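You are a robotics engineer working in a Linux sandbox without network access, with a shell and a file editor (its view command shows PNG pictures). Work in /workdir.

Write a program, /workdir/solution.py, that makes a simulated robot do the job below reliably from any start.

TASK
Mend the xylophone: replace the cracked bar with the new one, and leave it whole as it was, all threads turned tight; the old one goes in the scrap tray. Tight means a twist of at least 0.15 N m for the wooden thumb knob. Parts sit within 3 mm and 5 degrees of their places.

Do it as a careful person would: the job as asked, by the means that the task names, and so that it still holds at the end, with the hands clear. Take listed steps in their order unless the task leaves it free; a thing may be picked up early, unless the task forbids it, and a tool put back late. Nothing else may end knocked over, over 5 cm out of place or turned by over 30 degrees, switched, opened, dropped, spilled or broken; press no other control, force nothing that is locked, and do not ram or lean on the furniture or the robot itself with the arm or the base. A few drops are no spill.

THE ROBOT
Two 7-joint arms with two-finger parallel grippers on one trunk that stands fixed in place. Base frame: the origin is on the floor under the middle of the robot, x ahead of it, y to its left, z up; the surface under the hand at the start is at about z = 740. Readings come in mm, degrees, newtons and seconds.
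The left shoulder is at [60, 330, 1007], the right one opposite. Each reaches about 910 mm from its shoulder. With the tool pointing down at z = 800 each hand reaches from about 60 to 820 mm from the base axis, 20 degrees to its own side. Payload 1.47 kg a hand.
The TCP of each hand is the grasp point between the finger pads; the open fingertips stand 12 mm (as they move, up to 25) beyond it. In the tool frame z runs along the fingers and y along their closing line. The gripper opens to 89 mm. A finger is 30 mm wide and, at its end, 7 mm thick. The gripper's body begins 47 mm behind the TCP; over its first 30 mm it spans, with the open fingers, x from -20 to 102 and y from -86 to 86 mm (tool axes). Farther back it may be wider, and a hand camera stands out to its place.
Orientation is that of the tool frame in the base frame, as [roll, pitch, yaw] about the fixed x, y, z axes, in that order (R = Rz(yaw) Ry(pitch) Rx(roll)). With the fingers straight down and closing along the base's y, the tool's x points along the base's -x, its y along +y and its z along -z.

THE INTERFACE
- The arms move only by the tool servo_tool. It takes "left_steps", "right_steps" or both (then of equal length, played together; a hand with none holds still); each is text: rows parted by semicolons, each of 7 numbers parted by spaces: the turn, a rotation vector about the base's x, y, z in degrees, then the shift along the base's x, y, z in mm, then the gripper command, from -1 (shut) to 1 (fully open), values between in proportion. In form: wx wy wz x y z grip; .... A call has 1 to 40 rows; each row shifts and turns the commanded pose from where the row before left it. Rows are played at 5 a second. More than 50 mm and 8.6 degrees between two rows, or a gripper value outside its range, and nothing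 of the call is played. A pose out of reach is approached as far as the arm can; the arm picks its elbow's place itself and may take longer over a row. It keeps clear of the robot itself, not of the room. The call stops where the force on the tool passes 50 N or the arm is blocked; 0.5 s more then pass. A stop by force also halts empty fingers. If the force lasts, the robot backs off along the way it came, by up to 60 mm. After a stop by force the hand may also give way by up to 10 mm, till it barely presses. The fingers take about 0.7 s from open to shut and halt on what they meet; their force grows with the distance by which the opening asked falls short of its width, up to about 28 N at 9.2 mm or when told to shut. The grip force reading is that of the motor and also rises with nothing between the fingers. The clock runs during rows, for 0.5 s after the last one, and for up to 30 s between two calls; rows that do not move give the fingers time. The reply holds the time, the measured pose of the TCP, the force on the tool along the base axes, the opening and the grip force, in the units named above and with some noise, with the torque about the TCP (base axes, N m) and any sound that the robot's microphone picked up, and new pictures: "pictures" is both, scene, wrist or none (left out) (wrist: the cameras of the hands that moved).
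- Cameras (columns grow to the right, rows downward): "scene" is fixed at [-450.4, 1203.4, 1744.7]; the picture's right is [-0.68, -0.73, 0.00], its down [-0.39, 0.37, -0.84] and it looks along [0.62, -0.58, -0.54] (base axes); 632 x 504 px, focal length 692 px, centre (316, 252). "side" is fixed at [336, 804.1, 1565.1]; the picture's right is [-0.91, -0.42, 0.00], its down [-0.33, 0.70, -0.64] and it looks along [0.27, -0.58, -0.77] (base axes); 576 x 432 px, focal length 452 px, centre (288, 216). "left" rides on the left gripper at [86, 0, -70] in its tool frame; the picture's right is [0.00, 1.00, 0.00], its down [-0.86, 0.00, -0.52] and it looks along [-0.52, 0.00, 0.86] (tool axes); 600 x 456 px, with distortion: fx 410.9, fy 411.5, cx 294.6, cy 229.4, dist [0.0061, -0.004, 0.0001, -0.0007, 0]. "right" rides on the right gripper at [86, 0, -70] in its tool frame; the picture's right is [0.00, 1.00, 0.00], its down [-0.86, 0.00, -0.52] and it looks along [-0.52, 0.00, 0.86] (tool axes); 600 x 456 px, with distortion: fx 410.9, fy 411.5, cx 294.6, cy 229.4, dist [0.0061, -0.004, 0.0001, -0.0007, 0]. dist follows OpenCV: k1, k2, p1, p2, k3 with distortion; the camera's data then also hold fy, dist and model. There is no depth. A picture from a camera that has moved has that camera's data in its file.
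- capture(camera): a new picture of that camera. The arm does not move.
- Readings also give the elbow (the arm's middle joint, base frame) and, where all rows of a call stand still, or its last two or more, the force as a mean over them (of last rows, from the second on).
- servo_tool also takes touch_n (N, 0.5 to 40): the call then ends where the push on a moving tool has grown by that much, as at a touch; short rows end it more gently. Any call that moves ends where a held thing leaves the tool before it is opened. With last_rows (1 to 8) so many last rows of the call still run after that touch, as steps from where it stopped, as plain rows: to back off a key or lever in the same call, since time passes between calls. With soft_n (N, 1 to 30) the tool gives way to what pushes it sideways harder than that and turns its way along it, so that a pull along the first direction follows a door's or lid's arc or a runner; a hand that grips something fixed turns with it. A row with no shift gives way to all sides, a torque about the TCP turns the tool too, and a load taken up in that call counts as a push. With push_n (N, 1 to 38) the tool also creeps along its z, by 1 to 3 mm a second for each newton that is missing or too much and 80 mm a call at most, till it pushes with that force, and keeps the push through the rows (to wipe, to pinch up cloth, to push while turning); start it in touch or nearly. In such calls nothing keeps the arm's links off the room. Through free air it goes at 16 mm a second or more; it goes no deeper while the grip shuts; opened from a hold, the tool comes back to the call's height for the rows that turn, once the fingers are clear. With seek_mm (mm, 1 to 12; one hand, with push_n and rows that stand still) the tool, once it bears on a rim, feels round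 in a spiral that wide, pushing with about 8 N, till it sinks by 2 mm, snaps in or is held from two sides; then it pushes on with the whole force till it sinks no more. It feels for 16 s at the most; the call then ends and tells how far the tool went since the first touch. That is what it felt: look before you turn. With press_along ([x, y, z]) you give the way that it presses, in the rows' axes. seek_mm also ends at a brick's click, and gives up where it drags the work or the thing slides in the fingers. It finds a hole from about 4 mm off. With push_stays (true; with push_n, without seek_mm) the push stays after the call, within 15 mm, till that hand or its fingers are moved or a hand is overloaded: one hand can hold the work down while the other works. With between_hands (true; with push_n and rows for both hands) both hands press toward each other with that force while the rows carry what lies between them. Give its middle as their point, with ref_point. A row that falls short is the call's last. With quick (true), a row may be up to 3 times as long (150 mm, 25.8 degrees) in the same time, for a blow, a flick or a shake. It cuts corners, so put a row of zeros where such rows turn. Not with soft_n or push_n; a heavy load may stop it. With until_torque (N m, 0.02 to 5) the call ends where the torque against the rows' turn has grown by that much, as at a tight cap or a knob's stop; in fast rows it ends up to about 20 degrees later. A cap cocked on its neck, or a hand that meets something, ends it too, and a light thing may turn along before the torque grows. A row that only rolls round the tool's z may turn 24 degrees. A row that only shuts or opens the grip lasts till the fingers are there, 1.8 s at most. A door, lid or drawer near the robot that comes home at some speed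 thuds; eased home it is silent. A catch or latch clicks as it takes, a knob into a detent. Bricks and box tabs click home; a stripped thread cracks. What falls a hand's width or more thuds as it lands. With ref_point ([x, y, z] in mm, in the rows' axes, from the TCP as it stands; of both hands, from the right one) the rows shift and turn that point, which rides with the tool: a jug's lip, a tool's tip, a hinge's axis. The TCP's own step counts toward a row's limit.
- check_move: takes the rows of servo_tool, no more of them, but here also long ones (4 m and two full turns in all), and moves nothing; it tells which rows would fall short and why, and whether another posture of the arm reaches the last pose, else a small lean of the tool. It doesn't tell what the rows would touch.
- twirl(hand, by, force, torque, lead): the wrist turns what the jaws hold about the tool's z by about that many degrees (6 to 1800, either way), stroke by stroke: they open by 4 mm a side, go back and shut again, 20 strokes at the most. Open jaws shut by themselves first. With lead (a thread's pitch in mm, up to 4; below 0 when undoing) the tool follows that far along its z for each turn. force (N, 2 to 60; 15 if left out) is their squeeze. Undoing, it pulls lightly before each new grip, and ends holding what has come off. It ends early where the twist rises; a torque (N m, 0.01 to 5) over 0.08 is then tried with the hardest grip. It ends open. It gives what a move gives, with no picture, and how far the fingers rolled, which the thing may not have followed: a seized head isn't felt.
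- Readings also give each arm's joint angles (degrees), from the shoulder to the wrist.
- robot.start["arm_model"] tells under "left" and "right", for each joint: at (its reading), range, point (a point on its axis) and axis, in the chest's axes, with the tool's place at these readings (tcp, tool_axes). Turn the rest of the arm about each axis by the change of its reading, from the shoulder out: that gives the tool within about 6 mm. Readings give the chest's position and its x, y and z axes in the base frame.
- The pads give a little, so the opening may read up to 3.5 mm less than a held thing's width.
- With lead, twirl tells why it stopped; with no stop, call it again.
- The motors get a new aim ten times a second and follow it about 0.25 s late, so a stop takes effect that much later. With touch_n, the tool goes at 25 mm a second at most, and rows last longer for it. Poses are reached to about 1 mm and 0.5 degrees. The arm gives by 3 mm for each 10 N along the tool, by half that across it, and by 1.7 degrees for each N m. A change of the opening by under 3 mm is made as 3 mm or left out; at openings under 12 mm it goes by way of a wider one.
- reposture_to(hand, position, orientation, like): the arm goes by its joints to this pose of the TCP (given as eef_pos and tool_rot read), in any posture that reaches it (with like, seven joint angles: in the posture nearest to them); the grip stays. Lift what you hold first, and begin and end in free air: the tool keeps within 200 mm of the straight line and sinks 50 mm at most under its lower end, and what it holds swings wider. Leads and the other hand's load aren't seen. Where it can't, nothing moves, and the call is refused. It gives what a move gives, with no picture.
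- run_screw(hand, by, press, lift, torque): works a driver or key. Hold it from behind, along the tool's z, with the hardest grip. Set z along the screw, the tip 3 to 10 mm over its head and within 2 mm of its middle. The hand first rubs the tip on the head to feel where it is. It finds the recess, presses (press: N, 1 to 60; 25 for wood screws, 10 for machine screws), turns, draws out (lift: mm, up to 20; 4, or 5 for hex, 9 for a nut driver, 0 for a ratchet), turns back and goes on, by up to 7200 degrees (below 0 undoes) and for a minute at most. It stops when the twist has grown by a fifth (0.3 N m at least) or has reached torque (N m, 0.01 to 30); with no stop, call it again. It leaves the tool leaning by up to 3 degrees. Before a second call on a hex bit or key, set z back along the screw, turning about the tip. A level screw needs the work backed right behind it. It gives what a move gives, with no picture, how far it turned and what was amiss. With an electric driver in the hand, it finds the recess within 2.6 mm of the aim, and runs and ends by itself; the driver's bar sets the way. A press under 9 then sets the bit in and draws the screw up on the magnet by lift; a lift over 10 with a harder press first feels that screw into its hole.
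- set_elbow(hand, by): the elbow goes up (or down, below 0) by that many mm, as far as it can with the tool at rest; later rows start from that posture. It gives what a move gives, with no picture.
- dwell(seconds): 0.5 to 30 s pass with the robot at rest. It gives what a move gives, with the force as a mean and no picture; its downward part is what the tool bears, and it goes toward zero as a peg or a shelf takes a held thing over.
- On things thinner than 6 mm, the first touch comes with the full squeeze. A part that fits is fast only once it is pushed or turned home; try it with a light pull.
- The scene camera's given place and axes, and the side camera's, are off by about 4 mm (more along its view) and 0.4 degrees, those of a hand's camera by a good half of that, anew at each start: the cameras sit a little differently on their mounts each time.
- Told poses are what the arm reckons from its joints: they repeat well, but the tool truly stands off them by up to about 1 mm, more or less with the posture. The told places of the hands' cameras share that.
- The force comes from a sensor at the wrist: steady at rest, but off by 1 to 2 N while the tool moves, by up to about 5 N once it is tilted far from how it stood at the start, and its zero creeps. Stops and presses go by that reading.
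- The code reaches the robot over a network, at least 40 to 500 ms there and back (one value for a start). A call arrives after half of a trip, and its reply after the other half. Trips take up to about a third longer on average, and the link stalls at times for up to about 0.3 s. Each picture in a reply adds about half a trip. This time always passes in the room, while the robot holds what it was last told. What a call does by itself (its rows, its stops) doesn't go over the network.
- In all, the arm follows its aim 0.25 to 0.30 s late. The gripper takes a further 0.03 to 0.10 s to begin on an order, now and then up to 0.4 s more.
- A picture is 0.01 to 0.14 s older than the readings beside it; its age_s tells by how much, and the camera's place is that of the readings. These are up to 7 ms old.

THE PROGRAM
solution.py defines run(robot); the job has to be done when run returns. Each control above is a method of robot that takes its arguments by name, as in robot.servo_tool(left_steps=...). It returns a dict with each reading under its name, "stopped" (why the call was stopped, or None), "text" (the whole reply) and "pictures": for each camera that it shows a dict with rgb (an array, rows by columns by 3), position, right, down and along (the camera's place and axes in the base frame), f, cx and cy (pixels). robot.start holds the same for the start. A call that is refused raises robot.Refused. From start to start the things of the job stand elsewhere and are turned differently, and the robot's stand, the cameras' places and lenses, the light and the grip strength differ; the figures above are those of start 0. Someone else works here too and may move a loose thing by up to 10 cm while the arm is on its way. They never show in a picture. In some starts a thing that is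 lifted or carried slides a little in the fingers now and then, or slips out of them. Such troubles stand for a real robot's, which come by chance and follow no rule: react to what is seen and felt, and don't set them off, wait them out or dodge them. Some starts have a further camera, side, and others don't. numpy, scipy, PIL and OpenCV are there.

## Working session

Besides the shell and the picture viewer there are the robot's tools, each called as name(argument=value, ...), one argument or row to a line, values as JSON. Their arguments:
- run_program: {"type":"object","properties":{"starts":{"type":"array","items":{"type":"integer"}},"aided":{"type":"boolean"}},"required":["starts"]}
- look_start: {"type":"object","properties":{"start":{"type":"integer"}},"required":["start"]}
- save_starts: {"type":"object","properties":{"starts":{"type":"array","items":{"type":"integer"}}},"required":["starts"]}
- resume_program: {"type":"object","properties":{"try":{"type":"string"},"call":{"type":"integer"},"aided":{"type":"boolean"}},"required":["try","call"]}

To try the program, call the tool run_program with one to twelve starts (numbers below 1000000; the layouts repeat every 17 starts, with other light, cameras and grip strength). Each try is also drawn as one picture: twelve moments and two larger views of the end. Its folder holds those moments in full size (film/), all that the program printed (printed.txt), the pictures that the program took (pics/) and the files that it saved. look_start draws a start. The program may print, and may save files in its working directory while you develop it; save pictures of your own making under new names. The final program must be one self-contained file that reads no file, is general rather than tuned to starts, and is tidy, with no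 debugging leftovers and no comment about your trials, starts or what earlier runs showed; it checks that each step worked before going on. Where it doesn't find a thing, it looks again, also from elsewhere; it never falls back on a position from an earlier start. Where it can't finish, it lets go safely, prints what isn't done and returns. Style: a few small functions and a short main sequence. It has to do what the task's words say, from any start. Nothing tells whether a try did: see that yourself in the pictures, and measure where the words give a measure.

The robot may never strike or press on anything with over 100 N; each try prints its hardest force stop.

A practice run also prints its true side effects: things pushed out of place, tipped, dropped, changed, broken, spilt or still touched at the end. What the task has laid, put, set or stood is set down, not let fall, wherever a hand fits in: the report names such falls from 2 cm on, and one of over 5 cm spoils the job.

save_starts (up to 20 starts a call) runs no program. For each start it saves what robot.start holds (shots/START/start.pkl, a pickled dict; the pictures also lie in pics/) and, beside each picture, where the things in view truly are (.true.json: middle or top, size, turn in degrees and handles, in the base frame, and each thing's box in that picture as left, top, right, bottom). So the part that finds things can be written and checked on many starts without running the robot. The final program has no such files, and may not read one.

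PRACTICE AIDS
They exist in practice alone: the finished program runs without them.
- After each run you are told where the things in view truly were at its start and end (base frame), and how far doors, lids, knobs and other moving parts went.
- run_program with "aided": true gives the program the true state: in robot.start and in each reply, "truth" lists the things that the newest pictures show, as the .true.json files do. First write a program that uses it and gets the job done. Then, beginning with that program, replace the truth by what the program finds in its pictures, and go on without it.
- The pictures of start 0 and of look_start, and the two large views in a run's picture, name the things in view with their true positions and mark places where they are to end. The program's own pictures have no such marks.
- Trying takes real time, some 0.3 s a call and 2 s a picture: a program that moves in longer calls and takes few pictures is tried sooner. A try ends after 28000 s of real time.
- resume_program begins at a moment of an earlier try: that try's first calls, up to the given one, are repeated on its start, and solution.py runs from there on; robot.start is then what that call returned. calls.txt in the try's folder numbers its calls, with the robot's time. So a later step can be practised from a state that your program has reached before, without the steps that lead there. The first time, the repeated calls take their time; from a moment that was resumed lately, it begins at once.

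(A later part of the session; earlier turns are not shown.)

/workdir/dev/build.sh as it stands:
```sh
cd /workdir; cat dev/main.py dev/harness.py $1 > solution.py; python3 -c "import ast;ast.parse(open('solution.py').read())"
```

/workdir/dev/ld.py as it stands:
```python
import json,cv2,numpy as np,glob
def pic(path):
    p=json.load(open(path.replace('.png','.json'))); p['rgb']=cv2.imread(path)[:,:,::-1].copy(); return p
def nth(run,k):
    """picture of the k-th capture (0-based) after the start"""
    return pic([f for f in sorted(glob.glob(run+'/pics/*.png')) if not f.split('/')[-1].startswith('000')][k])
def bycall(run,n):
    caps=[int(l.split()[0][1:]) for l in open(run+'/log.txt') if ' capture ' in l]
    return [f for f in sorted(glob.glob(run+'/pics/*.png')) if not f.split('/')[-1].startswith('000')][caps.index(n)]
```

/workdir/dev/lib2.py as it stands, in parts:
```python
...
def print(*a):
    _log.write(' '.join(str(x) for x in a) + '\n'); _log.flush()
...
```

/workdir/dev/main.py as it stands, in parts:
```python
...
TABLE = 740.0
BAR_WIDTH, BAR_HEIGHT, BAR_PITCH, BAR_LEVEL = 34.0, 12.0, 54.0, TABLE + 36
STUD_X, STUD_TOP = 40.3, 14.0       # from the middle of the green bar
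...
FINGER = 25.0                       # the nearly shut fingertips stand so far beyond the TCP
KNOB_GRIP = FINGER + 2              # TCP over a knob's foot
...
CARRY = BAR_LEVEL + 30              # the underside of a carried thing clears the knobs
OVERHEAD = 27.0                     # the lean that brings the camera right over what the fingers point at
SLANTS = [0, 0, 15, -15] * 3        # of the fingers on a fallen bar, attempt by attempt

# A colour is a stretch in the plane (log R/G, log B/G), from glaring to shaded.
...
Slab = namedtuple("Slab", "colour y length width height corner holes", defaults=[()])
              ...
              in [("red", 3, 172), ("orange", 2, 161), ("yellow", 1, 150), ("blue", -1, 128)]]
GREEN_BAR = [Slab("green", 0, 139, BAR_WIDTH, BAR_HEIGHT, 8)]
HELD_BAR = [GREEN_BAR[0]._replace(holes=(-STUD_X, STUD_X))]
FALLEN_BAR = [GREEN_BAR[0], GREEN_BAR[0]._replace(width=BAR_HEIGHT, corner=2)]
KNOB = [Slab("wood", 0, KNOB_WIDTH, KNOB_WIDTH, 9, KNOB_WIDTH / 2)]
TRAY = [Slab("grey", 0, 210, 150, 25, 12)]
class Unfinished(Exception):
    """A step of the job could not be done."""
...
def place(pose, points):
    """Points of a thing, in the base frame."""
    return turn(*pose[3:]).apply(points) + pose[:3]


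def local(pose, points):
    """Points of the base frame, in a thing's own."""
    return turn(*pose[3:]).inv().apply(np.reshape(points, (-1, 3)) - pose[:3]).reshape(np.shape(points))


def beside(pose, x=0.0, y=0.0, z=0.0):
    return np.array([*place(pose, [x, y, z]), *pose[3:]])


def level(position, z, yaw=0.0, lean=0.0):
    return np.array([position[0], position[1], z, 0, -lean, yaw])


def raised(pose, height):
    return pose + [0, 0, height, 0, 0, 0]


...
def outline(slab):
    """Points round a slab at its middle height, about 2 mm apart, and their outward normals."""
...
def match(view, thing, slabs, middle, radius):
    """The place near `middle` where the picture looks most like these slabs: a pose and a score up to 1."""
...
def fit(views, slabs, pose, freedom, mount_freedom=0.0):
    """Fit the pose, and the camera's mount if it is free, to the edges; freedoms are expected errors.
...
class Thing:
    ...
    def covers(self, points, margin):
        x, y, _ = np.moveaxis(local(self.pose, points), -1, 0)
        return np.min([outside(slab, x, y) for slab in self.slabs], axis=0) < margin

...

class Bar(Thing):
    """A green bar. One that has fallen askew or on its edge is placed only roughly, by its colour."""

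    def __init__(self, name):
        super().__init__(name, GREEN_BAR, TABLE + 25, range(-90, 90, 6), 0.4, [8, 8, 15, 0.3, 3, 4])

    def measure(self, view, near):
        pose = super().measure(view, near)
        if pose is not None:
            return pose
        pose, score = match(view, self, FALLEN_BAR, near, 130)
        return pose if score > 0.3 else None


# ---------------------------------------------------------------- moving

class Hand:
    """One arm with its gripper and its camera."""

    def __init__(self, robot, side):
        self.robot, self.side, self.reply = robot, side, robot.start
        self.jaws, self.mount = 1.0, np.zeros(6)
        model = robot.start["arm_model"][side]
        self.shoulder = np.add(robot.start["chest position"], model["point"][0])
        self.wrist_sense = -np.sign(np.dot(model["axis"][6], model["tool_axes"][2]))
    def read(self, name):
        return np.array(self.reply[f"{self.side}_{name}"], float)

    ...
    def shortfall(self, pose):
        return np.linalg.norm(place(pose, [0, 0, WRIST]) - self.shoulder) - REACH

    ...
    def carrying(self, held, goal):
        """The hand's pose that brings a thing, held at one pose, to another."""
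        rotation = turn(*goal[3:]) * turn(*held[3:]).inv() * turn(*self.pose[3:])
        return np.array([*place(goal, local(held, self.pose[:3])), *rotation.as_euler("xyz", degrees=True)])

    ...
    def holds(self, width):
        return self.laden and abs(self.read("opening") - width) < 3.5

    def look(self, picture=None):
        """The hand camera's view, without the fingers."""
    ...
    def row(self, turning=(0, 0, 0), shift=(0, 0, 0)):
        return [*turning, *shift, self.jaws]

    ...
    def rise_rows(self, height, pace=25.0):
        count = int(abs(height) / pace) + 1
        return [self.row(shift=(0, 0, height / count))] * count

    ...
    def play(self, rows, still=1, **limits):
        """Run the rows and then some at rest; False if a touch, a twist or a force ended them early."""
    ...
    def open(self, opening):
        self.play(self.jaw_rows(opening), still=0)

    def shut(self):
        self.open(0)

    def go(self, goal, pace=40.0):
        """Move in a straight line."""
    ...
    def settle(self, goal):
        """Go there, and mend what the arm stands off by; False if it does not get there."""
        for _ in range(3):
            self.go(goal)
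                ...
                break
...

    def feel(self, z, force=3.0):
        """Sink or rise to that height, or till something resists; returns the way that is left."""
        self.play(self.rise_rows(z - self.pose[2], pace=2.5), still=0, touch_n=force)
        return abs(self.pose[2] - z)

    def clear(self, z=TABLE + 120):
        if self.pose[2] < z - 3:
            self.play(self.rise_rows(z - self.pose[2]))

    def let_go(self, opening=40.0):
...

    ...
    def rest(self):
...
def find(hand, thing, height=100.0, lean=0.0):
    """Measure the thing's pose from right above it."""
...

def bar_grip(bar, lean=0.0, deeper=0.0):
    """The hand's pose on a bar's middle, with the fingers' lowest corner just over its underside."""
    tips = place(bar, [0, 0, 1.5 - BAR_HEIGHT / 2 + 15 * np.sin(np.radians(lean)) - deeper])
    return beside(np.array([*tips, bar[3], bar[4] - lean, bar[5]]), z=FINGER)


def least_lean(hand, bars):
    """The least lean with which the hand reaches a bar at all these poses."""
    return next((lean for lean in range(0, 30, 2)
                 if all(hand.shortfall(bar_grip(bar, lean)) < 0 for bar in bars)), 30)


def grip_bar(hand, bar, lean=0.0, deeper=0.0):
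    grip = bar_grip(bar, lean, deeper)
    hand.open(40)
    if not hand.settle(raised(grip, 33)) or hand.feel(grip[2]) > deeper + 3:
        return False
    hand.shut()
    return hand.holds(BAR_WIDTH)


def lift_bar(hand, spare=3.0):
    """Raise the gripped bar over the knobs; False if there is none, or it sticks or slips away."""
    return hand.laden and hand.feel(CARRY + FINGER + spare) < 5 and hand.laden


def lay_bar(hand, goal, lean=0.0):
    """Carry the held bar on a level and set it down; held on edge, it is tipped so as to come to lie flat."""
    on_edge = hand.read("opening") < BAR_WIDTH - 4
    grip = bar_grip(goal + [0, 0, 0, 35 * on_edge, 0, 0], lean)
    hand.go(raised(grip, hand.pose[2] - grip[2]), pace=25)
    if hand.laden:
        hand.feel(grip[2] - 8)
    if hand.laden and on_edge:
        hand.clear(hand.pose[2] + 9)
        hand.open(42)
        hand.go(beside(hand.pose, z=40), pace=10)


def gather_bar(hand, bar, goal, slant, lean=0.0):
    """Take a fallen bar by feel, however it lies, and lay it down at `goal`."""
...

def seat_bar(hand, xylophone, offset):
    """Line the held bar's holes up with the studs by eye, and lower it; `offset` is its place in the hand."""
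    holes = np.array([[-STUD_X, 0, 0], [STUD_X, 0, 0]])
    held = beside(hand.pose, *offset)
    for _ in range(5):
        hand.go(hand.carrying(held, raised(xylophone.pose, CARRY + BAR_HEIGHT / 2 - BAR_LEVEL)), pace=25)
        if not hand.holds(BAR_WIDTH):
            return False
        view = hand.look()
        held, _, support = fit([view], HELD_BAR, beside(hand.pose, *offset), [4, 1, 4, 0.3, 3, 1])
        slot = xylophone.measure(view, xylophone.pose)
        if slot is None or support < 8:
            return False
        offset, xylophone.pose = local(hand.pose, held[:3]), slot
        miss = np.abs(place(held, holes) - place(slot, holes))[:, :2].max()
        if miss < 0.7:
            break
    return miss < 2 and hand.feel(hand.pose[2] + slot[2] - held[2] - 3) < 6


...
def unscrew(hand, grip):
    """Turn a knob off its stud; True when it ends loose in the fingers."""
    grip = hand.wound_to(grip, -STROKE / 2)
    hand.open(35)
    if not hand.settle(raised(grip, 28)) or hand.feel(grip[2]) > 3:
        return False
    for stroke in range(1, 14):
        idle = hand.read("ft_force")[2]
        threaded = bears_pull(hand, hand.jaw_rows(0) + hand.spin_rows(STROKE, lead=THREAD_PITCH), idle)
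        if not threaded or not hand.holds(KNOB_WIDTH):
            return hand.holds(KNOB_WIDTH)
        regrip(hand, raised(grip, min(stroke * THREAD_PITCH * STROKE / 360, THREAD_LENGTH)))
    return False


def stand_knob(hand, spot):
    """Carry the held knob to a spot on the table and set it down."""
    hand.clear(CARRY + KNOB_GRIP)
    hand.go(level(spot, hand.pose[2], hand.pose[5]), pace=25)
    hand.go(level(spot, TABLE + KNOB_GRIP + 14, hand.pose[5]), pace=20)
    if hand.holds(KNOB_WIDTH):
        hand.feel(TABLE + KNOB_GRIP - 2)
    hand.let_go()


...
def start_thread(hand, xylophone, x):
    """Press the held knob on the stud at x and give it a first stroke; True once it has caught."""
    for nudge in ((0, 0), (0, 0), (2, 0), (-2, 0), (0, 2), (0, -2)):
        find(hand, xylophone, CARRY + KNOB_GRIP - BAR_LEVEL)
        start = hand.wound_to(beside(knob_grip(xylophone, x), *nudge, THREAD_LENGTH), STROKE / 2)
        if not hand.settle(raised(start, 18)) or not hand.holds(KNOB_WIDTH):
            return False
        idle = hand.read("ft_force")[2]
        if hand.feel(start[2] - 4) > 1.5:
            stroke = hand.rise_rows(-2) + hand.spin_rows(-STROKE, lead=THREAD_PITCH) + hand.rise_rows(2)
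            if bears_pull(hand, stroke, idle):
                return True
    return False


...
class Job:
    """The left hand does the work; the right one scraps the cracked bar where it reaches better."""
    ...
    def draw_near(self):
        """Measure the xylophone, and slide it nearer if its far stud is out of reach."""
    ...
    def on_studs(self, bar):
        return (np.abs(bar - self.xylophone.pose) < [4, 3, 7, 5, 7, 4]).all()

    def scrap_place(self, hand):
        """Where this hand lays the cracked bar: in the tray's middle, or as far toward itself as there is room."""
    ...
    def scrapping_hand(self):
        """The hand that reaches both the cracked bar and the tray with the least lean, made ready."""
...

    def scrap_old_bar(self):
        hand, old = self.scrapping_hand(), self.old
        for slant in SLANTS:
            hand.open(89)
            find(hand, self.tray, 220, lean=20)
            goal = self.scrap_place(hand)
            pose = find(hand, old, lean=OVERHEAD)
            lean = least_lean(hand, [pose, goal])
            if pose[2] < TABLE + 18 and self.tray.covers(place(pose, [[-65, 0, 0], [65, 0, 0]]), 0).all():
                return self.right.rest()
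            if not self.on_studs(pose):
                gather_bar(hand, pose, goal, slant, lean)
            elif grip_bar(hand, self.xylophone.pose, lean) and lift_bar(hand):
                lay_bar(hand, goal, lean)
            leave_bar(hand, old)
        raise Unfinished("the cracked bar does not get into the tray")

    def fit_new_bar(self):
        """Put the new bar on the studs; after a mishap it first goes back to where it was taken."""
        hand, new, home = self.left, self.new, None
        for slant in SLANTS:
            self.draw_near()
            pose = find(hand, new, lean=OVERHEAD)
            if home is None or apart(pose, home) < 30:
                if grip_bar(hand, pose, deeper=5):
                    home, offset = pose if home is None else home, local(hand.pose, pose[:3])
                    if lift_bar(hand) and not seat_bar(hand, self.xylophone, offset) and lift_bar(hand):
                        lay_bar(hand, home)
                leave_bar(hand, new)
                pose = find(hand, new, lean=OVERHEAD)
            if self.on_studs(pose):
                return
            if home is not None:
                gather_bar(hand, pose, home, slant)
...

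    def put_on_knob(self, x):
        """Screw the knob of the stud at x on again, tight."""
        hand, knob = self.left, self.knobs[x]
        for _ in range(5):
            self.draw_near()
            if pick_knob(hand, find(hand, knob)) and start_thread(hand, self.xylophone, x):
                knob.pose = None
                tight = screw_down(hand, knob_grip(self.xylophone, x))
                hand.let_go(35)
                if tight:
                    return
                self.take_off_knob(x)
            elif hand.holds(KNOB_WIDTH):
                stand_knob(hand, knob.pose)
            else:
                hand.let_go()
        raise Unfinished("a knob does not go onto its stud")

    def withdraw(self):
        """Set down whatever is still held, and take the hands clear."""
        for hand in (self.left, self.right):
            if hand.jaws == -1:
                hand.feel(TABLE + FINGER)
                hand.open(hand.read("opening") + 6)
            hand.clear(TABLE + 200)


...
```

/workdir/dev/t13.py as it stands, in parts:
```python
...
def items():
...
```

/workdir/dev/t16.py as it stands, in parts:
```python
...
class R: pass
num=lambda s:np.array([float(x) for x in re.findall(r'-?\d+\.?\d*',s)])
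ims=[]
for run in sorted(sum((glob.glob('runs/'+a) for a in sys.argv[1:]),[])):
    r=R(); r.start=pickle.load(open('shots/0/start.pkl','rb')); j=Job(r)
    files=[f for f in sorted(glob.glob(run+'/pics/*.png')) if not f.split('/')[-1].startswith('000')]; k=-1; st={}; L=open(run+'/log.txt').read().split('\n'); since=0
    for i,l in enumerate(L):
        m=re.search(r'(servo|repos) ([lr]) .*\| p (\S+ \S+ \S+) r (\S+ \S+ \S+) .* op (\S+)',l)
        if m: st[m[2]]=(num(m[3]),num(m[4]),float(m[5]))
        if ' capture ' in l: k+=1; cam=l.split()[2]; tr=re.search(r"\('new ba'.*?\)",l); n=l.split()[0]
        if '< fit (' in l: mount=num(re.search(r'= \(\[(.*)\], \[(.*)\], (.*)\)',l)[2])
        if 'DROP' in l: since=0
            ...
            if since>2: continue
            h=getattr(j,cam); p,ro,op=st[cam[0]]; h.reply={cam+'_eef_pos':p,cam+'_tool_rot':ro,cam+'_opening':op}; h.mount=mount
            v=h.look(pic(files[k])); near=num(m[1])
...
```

View /workdir/dev/m.png

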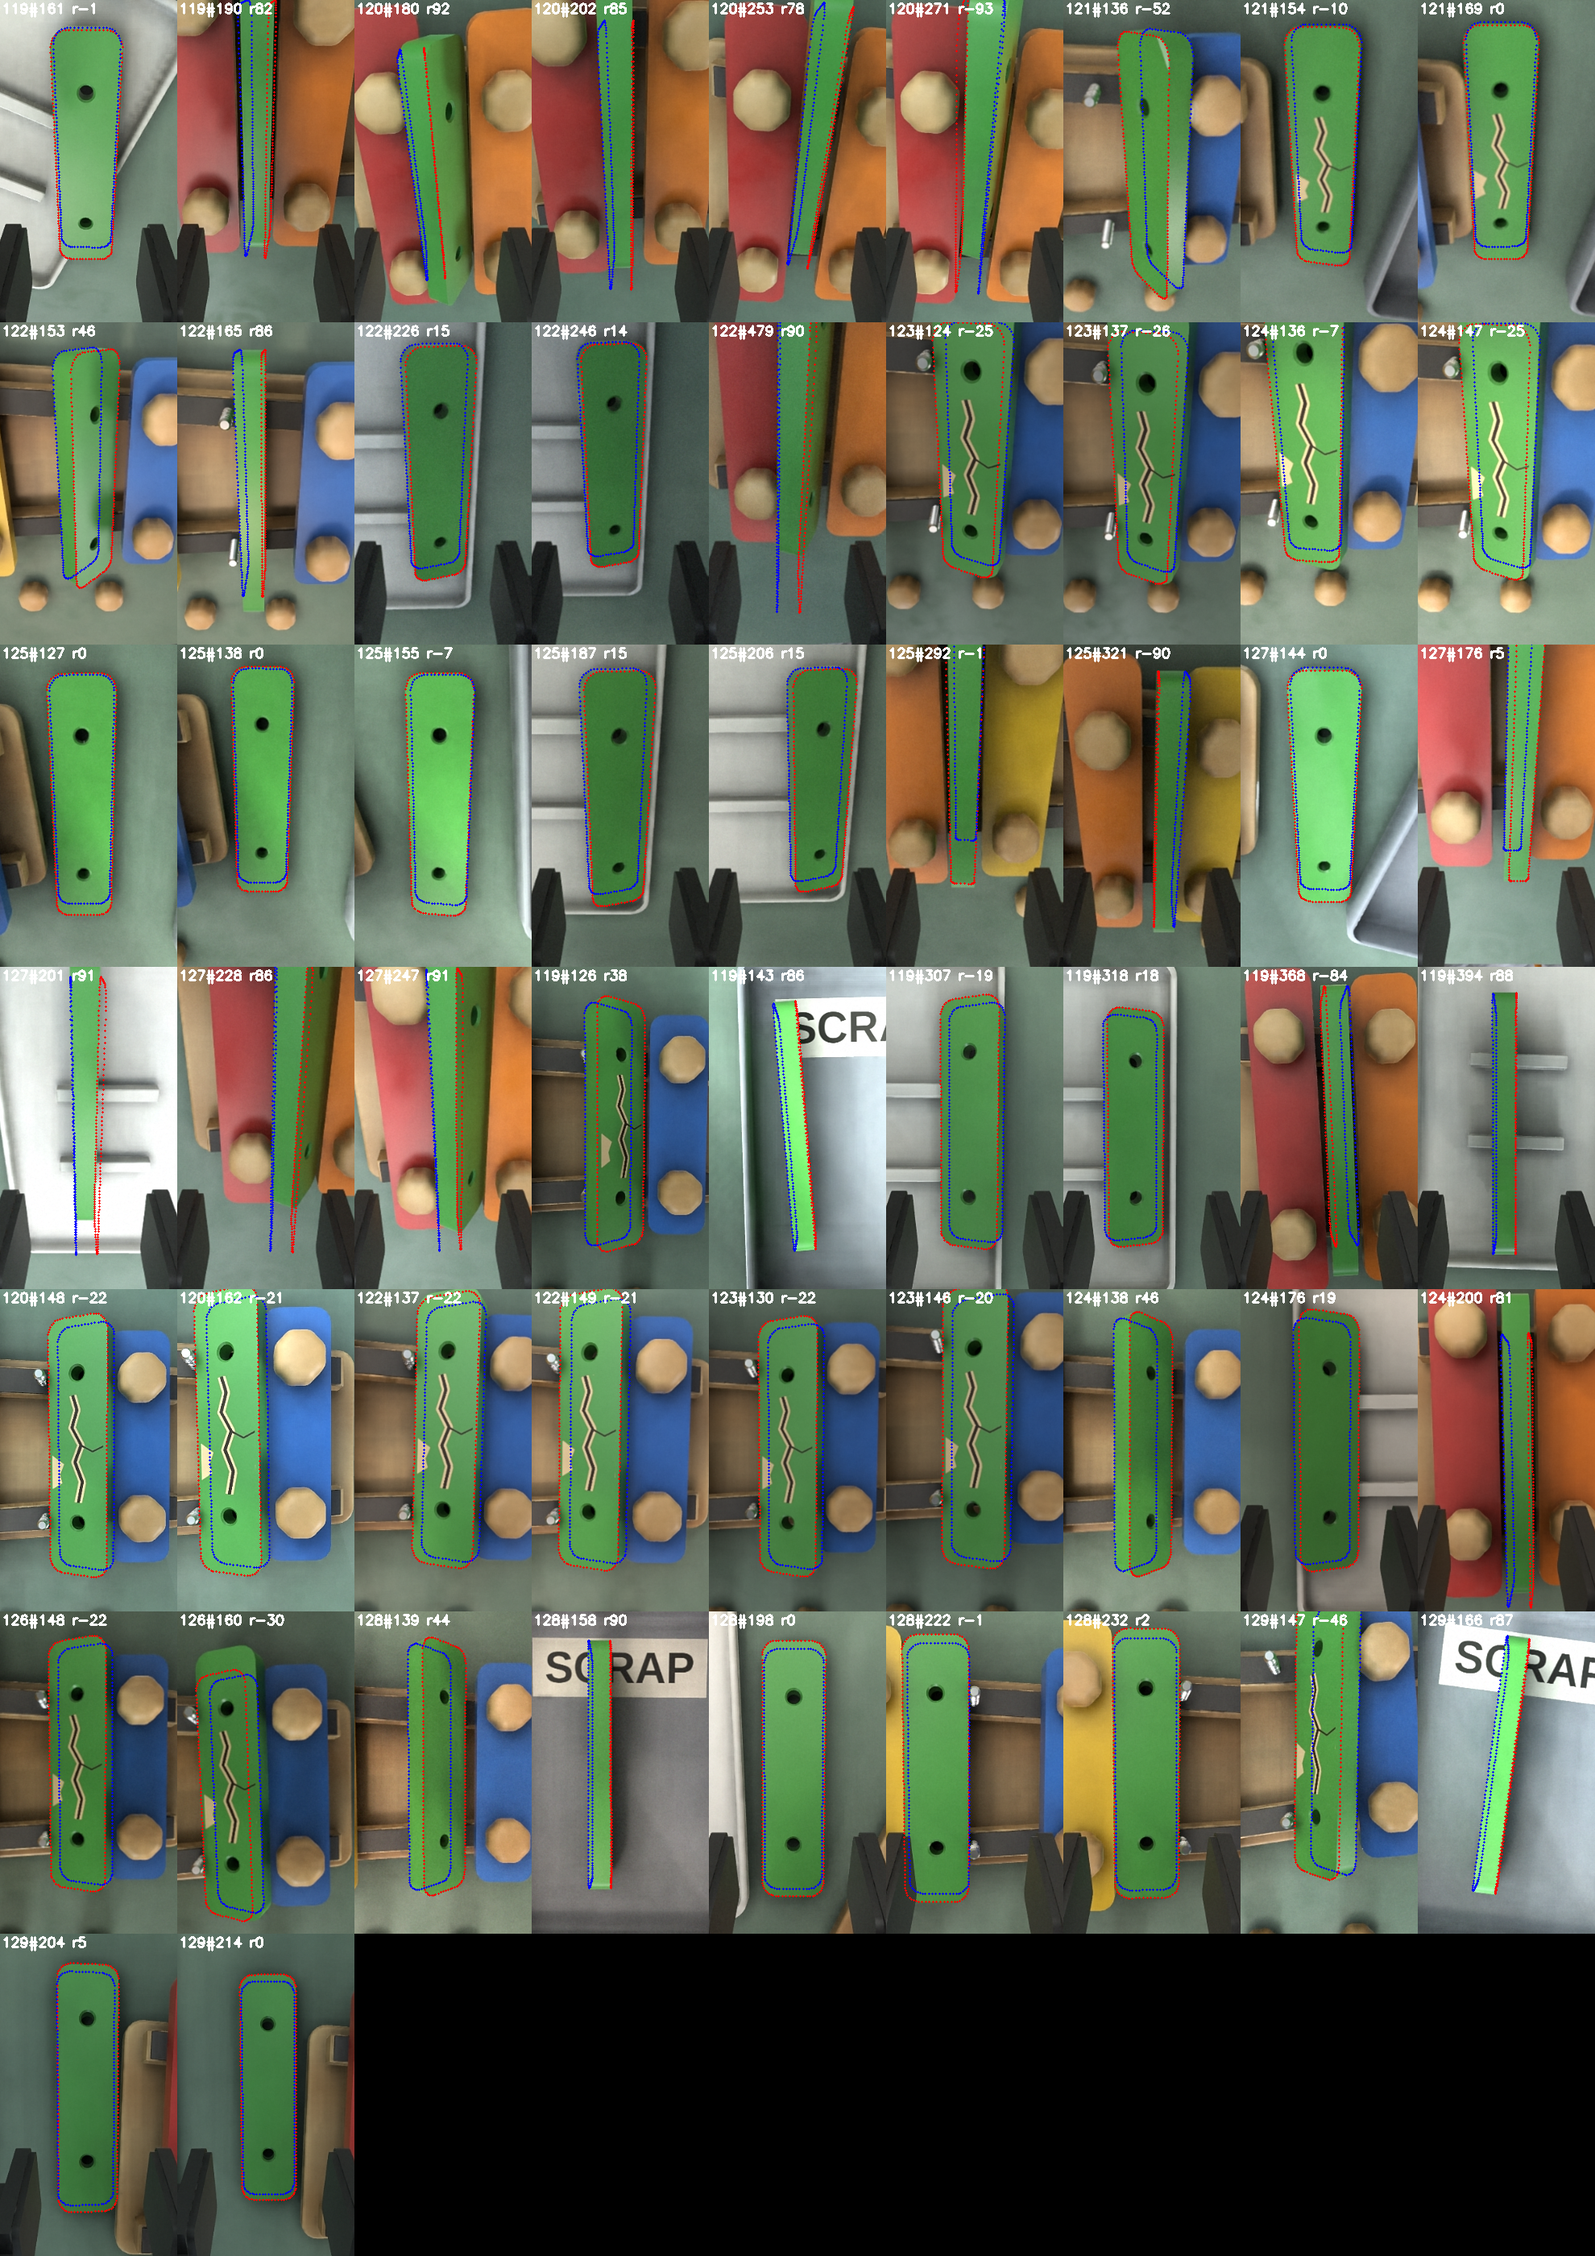

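```bash
cd /workdir; cp dev/main.py dev/main_024.py; python3 - <<'EOF'
s=open('dev/main.py').read()
def rep(a,b,n=1):
    global s
    assert s.count(a)==n,(a,s.count(a)); s=s.replace(a,b)
def between(a,b,new):
    global s
    i=s.index(a); j=s.index(b,i); s=s[:i]+new+s[j:]
rep('''SLANTS = [0, 0, 15, -15] * 3        # of the fingers on a fallen bar, attempt by attempt
''','''SLANT = 25.0                        # the most that the hand rolls without its body meeting a knob
''')
rep('''GREEN_BAR = [Slab("green", 0, 139, BAR_WIDTH, BAR_HEIGHT, 8)]
HELD_BAR = [GREEN_BAR[0]._replace(holes=(-STUD_X, STUD_X))]
FALLEN_BAR = [GREEN_BAR[0], GREEN_BAR[0]._replace(width=BAR_HEIGHT, corner=2)]
''','''GREEN_BAR = [Slab("green", 0, 139, BAR_WIDTH, BAR_HEIGHT, 8, (-STUD_X, STUD_X))]
FLAT_OR_ON_EDGE = GREEN_BAR + [GREEN_BAR[0]._replace(width=BAR_HEIGHT, corner=2)]
''')
rep('fit([view], HELD_BAR,','fit([view], GREEN_BAR,')
between('class Bar(Thing):','# ---------------------------------------------------------------- moving','''class Bar(Thing):
    """A green bar. One that has fallen may lie aslant, or on its edge: then its height is in `doubt`."""

    def __init__(self, name):
        super().__init__(name, GREEN_BAR, TABLE + 25, range(-90, 90, 6), 0.35, [8, 8, 15, 0.3, 3, 4])
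        self.doubt = 0.0

    def measure(self, view, near):
        rough, score = match(view, self, FLAT_OR_ON_EDGE, near, 130)
        if score < self.least_score:
            return None
        sight = (view.position - rough[:3]) / (view.position[2] - rough[2])
        for roll, freedom in ((0, 0.3), (30, 15), (-30, 15)):
            for rise in (0, 20):
                start = rough + [*(rise * sight), roll, 0, 0]
                pose, _, support = fit([view], self.slabs, start, [*self.freedom[:3], freedom, *self.freedom[4:]])
                if support > 40 and abs(pose[3]) < 60:
                    self.doubt = 5.0
                    return pose
        self.doubt = 45.0
        return level(rough, TABLE + 50, rough[5])


''')
between('    def feel(self, z','    def clear(','''    def feel(self, goal):
        """Creep straight to the goal, or till something resists; returns the way that is left."""
        way = goal[:3] - self.pose[:3]
        count = int(np.linalg.norm(way) / 2.5) + 1
        self.play([self.row(shift=way / count)] * count, still=0, touch_n=3)
        return np.linalg.norm(goal[:3] - self.pose[:3])

    def feel_level(self, z):
        """Creep down or up to that height."""
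        return self.feel(level(self.pose, z))

''')
between('def bar_grip(','def seat_bar(','''def bar_grip(bar, lean=0.0, deeper=0.0):
    """The hand's pose on a bar's middle, with the fingers' lowest corner just over its underside."""
    aligned = np.array([*bar[:3], np.clip(bar[3], -SLANT, SLANT), *bar[4:]])
    tips = beside(aligned, z=1.5 - BAR_HEIGHT / 2 + 15 * np.sin(np.radians(lean)) - deeper)
    return beside(tips - [0, 0, 0, 0, lean, 0], z=FINGER)


def least_lean(hand, bars):
    """The least lean with which the hand reaches a bar at all these poses."""
    return next((lean for lean in range(0, 30, 2)
                 if all(hand.shortfall(bar_grip(bar, lean)) < 0 for bar in bars)), 30)


def grip_bar(hand, bar, lean=0.0, deeper=0.0):
    """Take hold of a bar, unless a finger finds no room; `deeper` lets the fingers sink till they touch."""
    hand.open(40 + abs(bar[3]) / 8)
    if hand.settle(bar_grip(bar, lean, -30)) and hand.feel(bar_grip(bar, lean, deeper)) < deeper + 4:
        hand.shut()
    return hand.laden


def lift_bar(hand):
    """Raise the gripped bar over the knobs; False if there is none, or it sticks or slips away."""
    flat = hand.holds(BAR_WIDTH) and abs(hand.pose[3]) < 5
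    if hand.laden:
        hand.play(hand.rise_rows(2), still=0)
    return hand.laden and hand.feel_level(CARRY + FINGER + (3 if flat else 25)) < 5 and hand.laden


def lay_bar(hand, goal, lean=0.0):
    """Carry the held bar on a level and set it down; held on edge, it is tipped so as to come to lie flat."""
    on_edge = hand.read("opening") < BAR_WIDTH - 4
    grip = bar_grip(goal, lean) + [0, 0, 0, 35 * on_edge, 0, 0]
    hand.go(raised(grip, hand.pose[2] - grip[2]), pace=25)
    if hand.laden:
        hand.feel_level(grip[2] - 8)
    if hand.laden and on_edge:
        hand.open(BAR_HEIGHT + 5)
        hand.go(beside(hand.pose, z=45), pace=5)


def leave_bar(hand, bar):
    """Let go. Set down or lost, the bar is to be sought under the hand."""
    bar.pose = level(hand.pose, bar.z, hand.pose[5])
    hand.let_go()


''')
rep('''    for _ in range(5):
        hand.go(hand.carrying(held, raised(xylophone.pose, CARRY + BAR_HEIGHT / 2 - BAR_LEVEL)), pace=25)
        if not hand.holds(BAR_WIDTH):
            return False
''','''    for _ in range(5):
        if hand.holds(BAR_WIDTH):
            hand.go(hand.carrying(held, raised(xylophone.pose, CARRY + BAR_HEIGHT / 2 - BAR_LEVEL)), pace=25)
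        if not hand.holds(BAR_WIDTH):
            return False
''')
rep('hand.feel(hand.pose[2] + slot[2] - held[2] - 3)','hand.feel(raised(hand.pose, slot[2] - held[2] - 3))')
rep('hand.feel(grip[2]) > 3','hand.feel_level(grip[2]) > 3',2)
rep('hand.feel(TABLE + KNOB_GRIP - 2)','hand.feel_level(TABLE + KNOB_GRIP - 2)')
rep('hand.feel(start[2] - 4)','hand.feel_level(start[2] - 4)')
rep('hand.feel(TABLE + FINGER)','hand.feel_level(TABLE + FINGER)')
between('    def scrap_old_bar(self):','    def put_on_knob(','''    def scrap_old_bar(self):
        hand, old = self.scrapping_hand(), self.old
        for _ in range(7):
            hand.open(89)
            find(hand, self.tray, 220, lean=20)
            pose, deeper = find(hand, old, lean=OVERHEAD), old.doubt
            if self.tray.covers(place(pose, outline(*GREEN_BAR)[0]), -2).all():
                return self.right.rest()
            if self.on_studs(pose):
                pose, deeper = self.xylophone.pose, 0
            goal = self.scrap_place(hand)
            lean = least_lean(hand, [pose, goal])
            if grip_bar(hand, pose, lean, deeper) and lift_bar(hand):
                lay_bar(hand, goal, lean)
            leave_bar(hand, old)
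        raise Unfinished("the cracked bar does not get into the tray")

    def fit_new_bar(self):
        """Put the new bar on the studs; if it is held badly, it goes back to its place and is taken anew."""
        hand, new, home = self.left, self.new, self.new.pose
        for _ in range(7):
            self.draw_near()
            pose = find(hand, new, lean=OVERHEAD)
            if self.on_studs(pose):
                return
            if grip_bar(hand, pose, deeper=new.doubt):
                offset = local(hand.pose, pose[:3])
                if lift_bar(hand) and not seat_bar(hand, self.xylophone, offset) and lift_bar(hand):
                    lay_bar(hand, home)
            leave_bar(hand, new)
        raise Unfinished("the new bar does not go onto its studs")

''')
open('dev/main.py','w').write(s)
EOF
cat > dev/t17.py <<'EOF'
# replay every close look at a bar through Bar.measure
import sys,re,pickle,time; sys.path.insert(0,'dev')
import main
from main import *
from ld import *
np.set_printoptions(precision=0,suppress=True,linewidth=150)
class R: pass
num=lambda s:np.array([float(x) for x in re.findall(r'-?\d+\.?\d*',s)])
_fit=main.fit; sups=[]
def f(*a,**k):
    r=_fit(*a,**k); sups.append(int(r[2])); return r
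main.fit=f
_m=main.match
def mm(*a):
    r=_m(*a); sups.append('%.2f'%r[1]); return r
main.match=mm
for run in sorted(sum((glob.glob('runs/'+a) for a in sys.argv[1:]),[])):
    r=R(); r.start=pickle.load(open('shots/0/start.pkl','rb')); j=Job(r); out=[]; done=set()
    files=[f for f in sorted(glob.glob(run+'/pics/*.png')) if not f.split('/')[-1].startswith('000')]; k=-1; st={}; L=open(run+'/log.txt').read().split('\n')
    for i,l in enumerate(L):
        m=re.search(r'(servo|repos) ([lr]) .*\| p (\S+ \S+ \S+) r (\S+ \S+ \S+) .* op (\S+)',l)
        if m: st[m[2]]=(num(m[3]),num(m[4]),float(m[5]))
        if ' capture ' in l: k+=1; cam=l.split()[2]; tr=re.search(r"\('new ba', \[(.*?)\], (.*?), (.*?)\)",l); n=l.split()[0]
        m=re.search(r'< match \(pic(\d+), (new bar|cracked bar)\) = \(\[(.*)\], (.*)\)',l)
        if m and m[1]!='0' and cam in('left','right') and '< fit' in L[i+1] and len(out)<9:
            h=getattr(j,cam); p,ro,op=st[cam[0]]; h.reply={cam+'_eef_pos':p,cam+'_tool_rot':ro,cam+'_opening':op}
            h.mount=num(re.search(r'= \(\[(.*)\], \[(.*)\], (.*)\)',L[i+1])[2]); sups.clear()
            pose=j.old.measure(h.look(pic(files[k])),num(m[3]))
            e='' if pose is None else (' e%s t%s'%(pose[:3]-num(tr[1]),tr[3]) if m[2][0]=='n' and tr else ' z%.0f'%pose[2])+' r%.0f'%pose[3]
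            out.append(m[2][0]+n+' '+','.join(map(str,sups))+e.replace('.','').replace('  ',' '))
    print(run[9:],' | '.join(out))
EOF
time python3 dev/t17.py '024_*'
```

```text
start119 n#13 0.48,70 e[-2 1 -1] t0 r-0 | c#109 0.39,46 z776 r0 | c#123 0.33 | c#126 0.39,17,18,72 z785 r38 | c#161 0.53,5,3,34,14,29,19 z790 r0 | c#288 0.45,65 z749 r-0 | n#294 0.48,64 e[-1 0 -0] t0 r0 | n#305 0.46,25,25,18,18,58 e[-1 0 -0] t20 r-20 | n#307 0.45,24,23,16,15,72 e[-1 0 -0] t20 r-20
start120 n#13 0.46,61 e[ 1 0 -0] t0 r0 | c#131 0.39,43 z776 r0 | c#145 0.39,24,24,13,25,71 z783 r-22 | c#148 0.39,21,28,22,14,20,21 z790 r0 | c#162 0.40,20,15,22,8,60 z782 r-21 | c#176 0.40,12,13,9,12,58 z782 r-21 | c#187 0.40,23,23,24,13,21,18 z790 r0 | c#200 0.40,21,21,21,8,19,17 z790 r0 | c#212 0.39,21,15,22,13,18,63 z782 r-21
start122 n#13 0.47,53 e[ 0 1 -1] t0 r0 | c#121 0.38,44 z776 r0 | c#135 0.38,20,18,6,71 z782 r-22 | c#137 0.38,22,22,10,12,20,21 z790 r0 | c#149 0.39,20,20,22,9,20,18 z790 r0 | c#163 0.39,21,24,22,9,21,17 z790 r0 | c#165 0.40,22,23,9,15,19,22 z790 r0 | c#176 0.40,23,22,23,11,24,52 z781 r-22 | c#190 0.40,20,24,21,12,24,19 z790 r0
start123 n#13 0.48,62 e[-0 -1 -0] t0 r0 | c#112 0.38,46 z777 r-0 | c#127 0.39,21,19,15,13,70 z783 r-24 | c#130 0.39,21,28,23,12,44 z781 r-22 | c#144 0.39,18,26,9,11,22,21 z790 r0 | c#146 0.39,25,25,27,25,26,42 z782 r-20 | c#160 0.39,18,22,12,8,35,19 z790 r0 | c#162 0.39,25,25,26,13,24,24 z790 r0 | c#174 0.38,25,24,25,14,24,21 z790 r0
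start124 n#13 0.46,61 e[ 1 -2 -1] t0 r0 | c#121 0.38,44 z776 r0 | c#135 0.32 | c#138 0.45,6,5,72 z786 r46 | c#155 0.46,68 z750 r0 | c#157 0.46,62 z750 r-0 | n#163 0.45,53 e[ 0 -2 -1] t0 r0 | n#174 0.39,22,22,34,36,32,13 e[-0 -4 35] t161 r0 | n#176 0.45,24,24,72 e[ 1 -2 0] t161 r20
start126 n#13 0.47,69 e[ 2 -1 -0] t0 r-0 | c#131 0.37,46 z776 r0 | c#145 0.39,25,24,15,13,72 z781 r-23 | c#148 0.39,28,28,33,12,71 z782 r-23 | c#160 0.39,9,2,7,5,21,5 z790 r0 | c#173 0.38,19,1,8,1,20,4 z790 r0 | c#175 0.40,19,19,8,11,54 z781 r-22 | c#188 0.38,22,23,25,15,28,23 z790 r0 | c#201 0.39,22,23,19,15,64 z781 r-22
start128 n#13 0.46,69 e[-1 0 -0] t0 r-0 | c#121 0.38,44 z776 r0 | c#136 0.39,13,14,66 z785 r44 | c#139 0.45,5,5,72 z785 r45 | c#156 0.62,15,15,12,10,9,10 z790 r0 | c#175 0.46,68 z749 r0 | c#177 0.45,66 z749 r-0 | n#183 0.46,64 e[-1 0 0] t0 r0 | n#196 0.38,36,36,36,9,36,36 e[-8 2 44] t180 r0
start129 n#13 0.46,63 e[ 1 -1 -1] t0 r0 | c#131 0.39,44 z776 r0 | c#145 0.47,7,5,10,7,7,4 z790 r0 | c#147 0.41,7,7,12,12,26,54 z787 r-50 | c#164 0.62,14,14,14,11,11,9 z790 r0 | c#183 0.46,61 z750 r0 | c#185 0.46,62 z750 r-0 | n#191 0.45,58 e[ 0 -1 -1] t0 r0 | n#202 0.41,60 e[ 0 -0 0] t0 r-0
real	0m59.800s
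user	0m59.619s
sys	0m0.272s
```

```bash
cd /workdir; cat > dev/t18.py <<'EOF'
import sys,re,pickle,time; sys.path.insert(0,'dev')
from main import *
from ld import *
from multiprocessing import Pool
np.set_printoptions(precision=0,suppress=True,linewidth=150)
class R: pass
num=lambda s:np.array([float(x) for x in re.findall(r'-?\d+\.?\d*',s)])
def strat(view,rough,name):
    sight=(view.position-rough[:3])/(view.position[2]-rough[2])
    F=lambda s,f: fit([view],GREEN_BAR,s,[8,8,15,f,3,4])
    if name=='A': c=[F(rough+[0,0,0,r,0,0],0.3) for r in (0,20,-20,40,-40)]; c=[c[0]]+[F(x[0],10) for x in c[1:]]
    if name=='B': c=[F(rough,0.3)]+[F(rough+[*(z*sight),r,0,0],3) for r in (20,-20,45,-45) for z in (-10,15)]
    if name=='C': c=[F(rough+[0,0,0,r,0,0],0.3+abs(r)/15) for r in (0,20,-20,35,-35,50,-50)]
    if name=='D': c=[F(rough+[0,0,0,r,0,0],0.3+abs(r)/30) for r in (0,20,-20,35,-35,50,-50)]
    b=max(c,key=lambda x:x[2]-abs(x[0][3])/4)
    return '%d r%.0f z%.0f'%(b[2],b[0][3],b[0][2])
def one(run):
    r=R(); r.start=pickle.load(open('shots/0/start.pkl','rb')); j=Job(r); out=[]; k=-1; st={}; last=None; cnt=0
    files=[f for f in sorted(glob.glob(run+'/pics/*.png')) if not f.split('/')[-1].startswith('000')]; L=open(run+'/log.txt').read().split('\n'); since=-99
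    for i,l in enumerate(L):
        m=re.search(r'(servo|repos) ([lr]) .*\| p (\S+ \S+ \S+) r (\S+ \S+ \S+) .* op (\S+)',l)
        if m: st[m[2]]=(num(m[3]),num(m[4]),float(m[5]))
        if ' capture ' in l: k+=1; cam=l.split()[2]; tr=re.search(r"\('new ba', \[(.*?)\], (.*?), (.*?)\)",l); n=l.split()[0]
        if 'DROP' in l: since=0
        if '< fit (' in l: mount=num(re.search(r'= \(\[(.*)\], \[(.*)\], (.*)\)',l)[2])
        m=re.search(r'> gather_bar \(\w+, \[(.*?)\]',l)
        if m:
            since+=1
            if since>3: continue
            h=getattr(j,cam); p,ro,op=st[cam[0]]; h.reply={cam+'_eef_pos':p,cam+'_tool_rot':ro,cam+'_opening':op}; h.mount=mount
            v=h.look(pic(files[k])); rough,sc=match(v,j.old,FLAT_OR_ON_EDGE,num(m[1]),130)
            out.append(run[-3:]+n+' %.2f '%sc+' | '.join(strat(v,rough,x) for x in 'ABCD'))
    return '\n'.join(out)
with Pool(4) as P: print('\n'.join(P.map(one,sorted(glob.glob('runs/024_*')))))
EOF
nproc; time OMP_NUM_THREADS=1 python3 dev/t18.py
```

```text
2
119#126 0.39 72 r38 z785 | 71 r37 z785 | 72 r38 z785 | 72 r37 z785
119#143 0.47 12 r15 z767 | 14 r-20 z764 | 8 r-0 z759 | 8 r-0 z759
119#163 0.49 13 r0 z760 | 13 r0 z760 | 13 r0 z760 | 13 r0 z760
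119#307 0.46 72 r-20 z755 | 72 r-20 z755 | 72 r-20 z755 | 72 r-20 z755
119#318 0.45 71 r18 z755 | 71 r18 z755 | 71 r19 z755 | 71 r19 z755
119#329 0.44 70 r15 z754 | 70 r15 z754 | 70 r16 z754 | 70 r18 z754
119#368 0.46 32 r63 z755 | 11 r-20 z766 | 11 r20 z752 | 26 r54 z743
119#394 0.49 12 r0 z763 | 12 r0 z763 | 12 r0 z763 | 12 r0 z763
119#421 0.46 69 r1 z758 | 69 r-0 z758 | 69 r-0 z758 | 69 r-0 z758
120#148 0.39 71 r-22 z782 | 71 r-22 z782 | 21 r-0 z768 | 21 r-0 z768
120#162 0.40 59 r-21 z782 | 60 r-21 z782 | 59 r-21 z782 | 59 r-21 z782
120#176 0.39 58 r-21 z782 | 58 r-21 z782 | 58 r-21 z782 | 58 r-21 z782
122#137 0.38 59 r-22 z782 | 22 r-0 z771 | 22 r-0 z771 | 22 r-0 z771
122#149 0.39 23 r5 z769 | 20 r-0 z765 | 20 r-0 z765 | 20 r-0 z765
122#165 0.40 63 r-21 z781 | 22 r0 z772 | 22 r0 z772 | 22 r0 z772
123#130 0.39 70 r-22 z782 | 70 r-22 z782 | 50 r-21 z782 | 50 r-21 z782
123#146 0.39 55 r-21 z782 | 25 r-0 z772 | 25 r-0 z772 | 25 r-0 z772
123#162 0.39 58 r-21 z782 | 25 r-0 z772 | 25 r-0 z772 | 25 r-0 z772
124#138 0.45 72 r46 z786 | 72 r46 z786 | 72 r46 z786 | 72 r46 z786
124#176 0.45 72 r20 z755 | 72 r20 z755 | 72 r20 z755 | 72 r20 z755
124#200 0.47 12 r-0 z748 | 12 r-0 z748 | 12 r-0 z748 | 12 r-0 z748
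126#148 0.39 71 r-22 z782 | 71 r-23 z782 | 71 r-22 z782 | 71 r-21 z782
126#160 0.39 72 r-23 z781 | 72 r-22 z781 | 21 r-0 z763 | 21 r-0 z763
126#175 0.39 54 r-22 z781 | 54 r-22 z781 | 54 r-22 z781 | 54 r-21 z781
128#139 0.45 72 r45 z785 | 72 r45 z785 | 72 r44 z785 | 72 r45 z785
128#158 0.47 14 r5 z757 | 10 r0 z764 | 10 r0 z764 | 10 r0 z764
128#198 0.43 72 r0 z746 | 72 r0 z746 | 72 r0 z746 | 72 r0 z746
128#222 0.41 62 r-2 z776 | 64 r-4 z776 | 61 r-0 z776 | 61 r-0 z776
128#232 0.45 68 r0 z776 | 68 r0 z776 | 68 r0 z776 | 68 r0 z776
128#243 0.41 64 r1 z776 | 64 r0 z776 | 64 r0 z776 | 64 r0 z776
129#147 0.41 54 r-50 z787 | 54 r-50 z787 | 54 r-50 z787 | 54 r-50 z787
129#166 0.48 15 r0 z761 | 15 r0 z761 | 15 r0 z761 | 15 r0 z761
129#204 0.43 64 r-0 z746 | 64 r-0 z746 | 64 r-0 z746 | 64 r-0 z746
129#214 0.45 66 r-0 z746 | 66 r-0 z746 | 66 r-0 z746 | 66 r-0 z746
129#224 0.45 64 r-0 z746 | 64 r-0 z746 | 64 r-0 z746 | 64 r-0 z746
real	1m42.572s
user	3m15.030s
sys	0m0.211s
```

```bash
cd /workdir; python3 - <<'EOF'
s=open('dev/main.py').read()
def rep(a,b,n=1):
    global s
    assert s.count(a)==n,(a,s.count(a)); s=s.replace(a,b)
def between(a,b,new):
    global s
    i=s.index(a); j=s.index(b,i); s=s[:i]+new+s[j:]
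between('class Bar(Thing):','# ---------------------------------------------------------------- moving','''class Bar(Thing):
    """A green bar. One that has fallen may lie aslant, or on its edge: then its height is much in `doubt`."""

    def __init__(self, name):
        super().__init__(name, GREEN_BAR, TABLE + 25, range(-90, 90, 6), 0.4, [8, 8, 15, 0.3, 3, 4])
        self.doubt = 0.0

    def measure(self, view, near):
        rough, score = match(view, self, FLAT_OR_ON_EDGE, near, 130)
        if score < self.least_score / 2:
            return None
        fits = [fit([view], self.slabs, rough + [0, 0, 0, roll, 0, 0], self.freedom) for roll in (0, 20, -20, 40, -40)]
        fits[1:] = [fit([view], self.slabs, pose, [8, 8, 15, 10, 3, 4]) for pose, _, _ in fits[1:]]
        pose, _, support = max(fits, key=lambda each: each[2] - abs(each[0][3]) / 2)
        if support > 18 and abs(pose[3]) < 60:
            self.doubt = 5.0
            return pose
        self.doubt = 45.0
        return level(rough, TABLE + 50, rough[5]) if score > self.least_score else None


''')
rep('[4, 3, 7, 5, 7, 4]','[4, 3, 7, 10, 7, 4]')
open('dev/main.py','w').write(s)
t=open('dev/t17.py').read().replace("','.join(map(str,sups))","'%s,%s,%s'%(sups[0],sups[1] if sups[1:] else '',max(sups[1:] or [0]))").replace('len(out)<9','len(out)<5')
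open('dev/t17.py','w').write(t)
EOF
time python3 dev/t17.py '021_*'
```

```text
start100 n#13 0.46,70,70 e[-1 -0 -2] t0 r0 | c#130 0.38,38,38 z778 r0 | c#144 0.46,55,62 z749 r-10 | n#150 0.46,70,70 e[-1 -0 -2] t0 r0 | n#168 0.43,42,42 e[-1 0 3] t0 r0
start101 n#13 0.45,57,57 e[ 0 -1 -1] t0 r-0 | c#120 0.38,44,44 z779 r0 | c#134 0.45,57,57 z749 r-0 | n#140 0.48,56,56 e[ 0 -0 -1] t0 r0 | n#156 0.44,42,42 e[0 0 2] t0 r0
start102 n#13 0.47,57,63 e[-3 -2 -3] t0 r-10 | c#111 0.38,40,40 z780 r0 | c#125 0.45,58,58 z750 r0 | n#131 0.46,71,71 e[-2 -1 -2] t0 r-0 | n#149 0.44,48,48 e[-1 -0 3] t0 r0
start103 n#13 0.47,58,66 e[-2 0 -3] t0 r6 | c#130 0.38,38,40 z779 r0 | c#144 0.45,61,61 z750 r-0 | n#150 0.47,58,64 e[-2 -0 -3] t0 r-9 | n#166 0.44,37,41 e[ 0 -0 2] t0 r0
start104 n#13 0.46,70,70 e[-0 1 -2] t0 r0 | c#121 0.37,45,45 z780 r0 | c#135 0.43,62,62 z749 r-0 | n#141 0.47,71,71 e[-0 1 -2] t0 r-0 | n#157 0.43,39,39 e[2 1 4] t0 r0
start105 n#13 0.43,46,46 e[-1 0 -0] t0 r-0 | c#123 0.37,39,39 z778 r-0 | c#137 0.46,57,59 z751 r-0 | n#143 0.46,71,71 e[-1 0 -1] t0 r0 | n#159 0.41,41,41 e[-0 -0 2] t0 r0
start106 n#13 0.47,71,71 e[-1 1 -1] t0 r-0 | c#109 0.37,40,40 z779 r0 | c#123 0.45,54,54 z752 r-0 | n#129 0.48,57,63 e[-1 1 -2] t0 r7 | n#143 0.42,41,41 e[1 1 4] t0 r-0
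start107 n#13 0.43,45,45 e[-0 -1 -0] t0 r-0 | c#122 0.37,45,45 z779 r0 | c#137 0.45,62,63 z749 r-0 | n#143 0.47,56,64 e[-1 -1 -2] t0 r-8 | n#161 0.42,42,42 e[ 1 -0 2] t0 r0
start108 n#13 0.46,71,71 e[-0 0 -2] t0 r-0 | c#110 0.37,45,45 z779 r-0 | c#124 0.44,72,72 z749 r0 | n#130 0.48,67,67 e[ 0 0 -1] t0 r0 | n#146 0.42,43,43 e[1 0 2] t0 r-0
start109 n#13 0.45,68,68 e[ 0 1 -1] t0 r0 | c#135 0.38,41,41 z779 r0 | c#149 0.46,60,60 z749 r-0 | n#155 0.47,61,64 e[ 0 1 -1] t0 r-0 | n#171 0.43,36,37 e[1 1 3] t0 r0
start110 n#13 0.47,71,71 e[-1 1 -1] t0 r-0 | c#110 0.37,25,37 z777 r13 | c#124 0.46,60,63 z750 r-0 | n#130 0.48,67,67 e[-0 1 -1] t0 r-0 | n#144 0.43,43,43 e[1 1 3] t0 r0
start111 n#13 0.44,46,47 e[-0 -0 -1] t0 r0 | c#121 0.38,45,45 z780 r0 | c#133 0.38,49,49 z779 r0 | c#145 0.37,44,44 z780 r0 | c#161 0.43,55,61 z748 r-11
real	1m40.881s
user	1m40.443s
sys	0m0.209s
```

```bash
cd /workdir; python3 - <<'EOF'
import re,glob,numpy as np
for pat in ('020_*','021_*','024_*'):
    S={'new bar':[], 'cracked bar':[]}; Fa=[]
    for run in glob.glob('runs/'+pat):
        L=open(run+'/log.txt').read().split('\n'); dropped=False
        for i,l in enumerate(L[:-1]):
            if 'DROP' in l: dropped=True
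            m=re.search(r'< match \(pic(\d+), (new bar|cracked bar)\)',l)
            if m and '< fit (' in L[i+1]:
                v=int(float(re.search(r', ([\d.]+)\)$',L[i+1])[1]))
                (Fa if dropped else S[m[2]]).append(v)
    for k,v in S.items(): print(pat,k,sorted(v))
    print(' after drops',np.bincount(Fa).tolist() if Fa else '')
EOF
```

```text
020_* new bar [18, 21, 28, 28, 34, 35, 35, 35, 35, 36, 36, 36, 36, 36, 36, 36, 36, 36, 36, 36, 36, 36, 36, 36, 36, 36, 36, 36, 36, 36]
020_* cracked bar [29, 32, 33, 33, 33, 34, 34, 34, 34, 35, 35, 35, 35, 35, 36, 36, 36, 36, 36, 36, 36]
 after drops 
021_* new bar [18, 19, 19, 26, 33, 35, 35, 35, 35, 36, 36, 36, 36, 36, 36, 36, 36, 36, 36, 36, 36, 36, 36, 36, 36, 36, 36, 36, 36, 36, 36, 36, 36, 36, 36, 36]
021_* cracked bar [31, 32, 32, 32, 32, 33, 33, 33, 34, 34, 35, 35, 35, 35, 35, 35, 36, 36, 36, 36, 36, 36, 36, 36, 36, 36]
 after drops 
024_* new bar [36, 36, 36, 36, 36, 36, 36, 36]
024_* cracked bar [36, 36, 36, 36, 36, 36, 36, 36]
 after drops [0, 1, 0, 3, 19, 13, 7, 4, 7, 6, 4, 2, 2, 3, 2, 2, 0, 0, 4, 0, 1, 0, 0, 1, 1, 1, 0, 0, 0, 3, 1, 0, 0, 1, 3, 2, 36]
```

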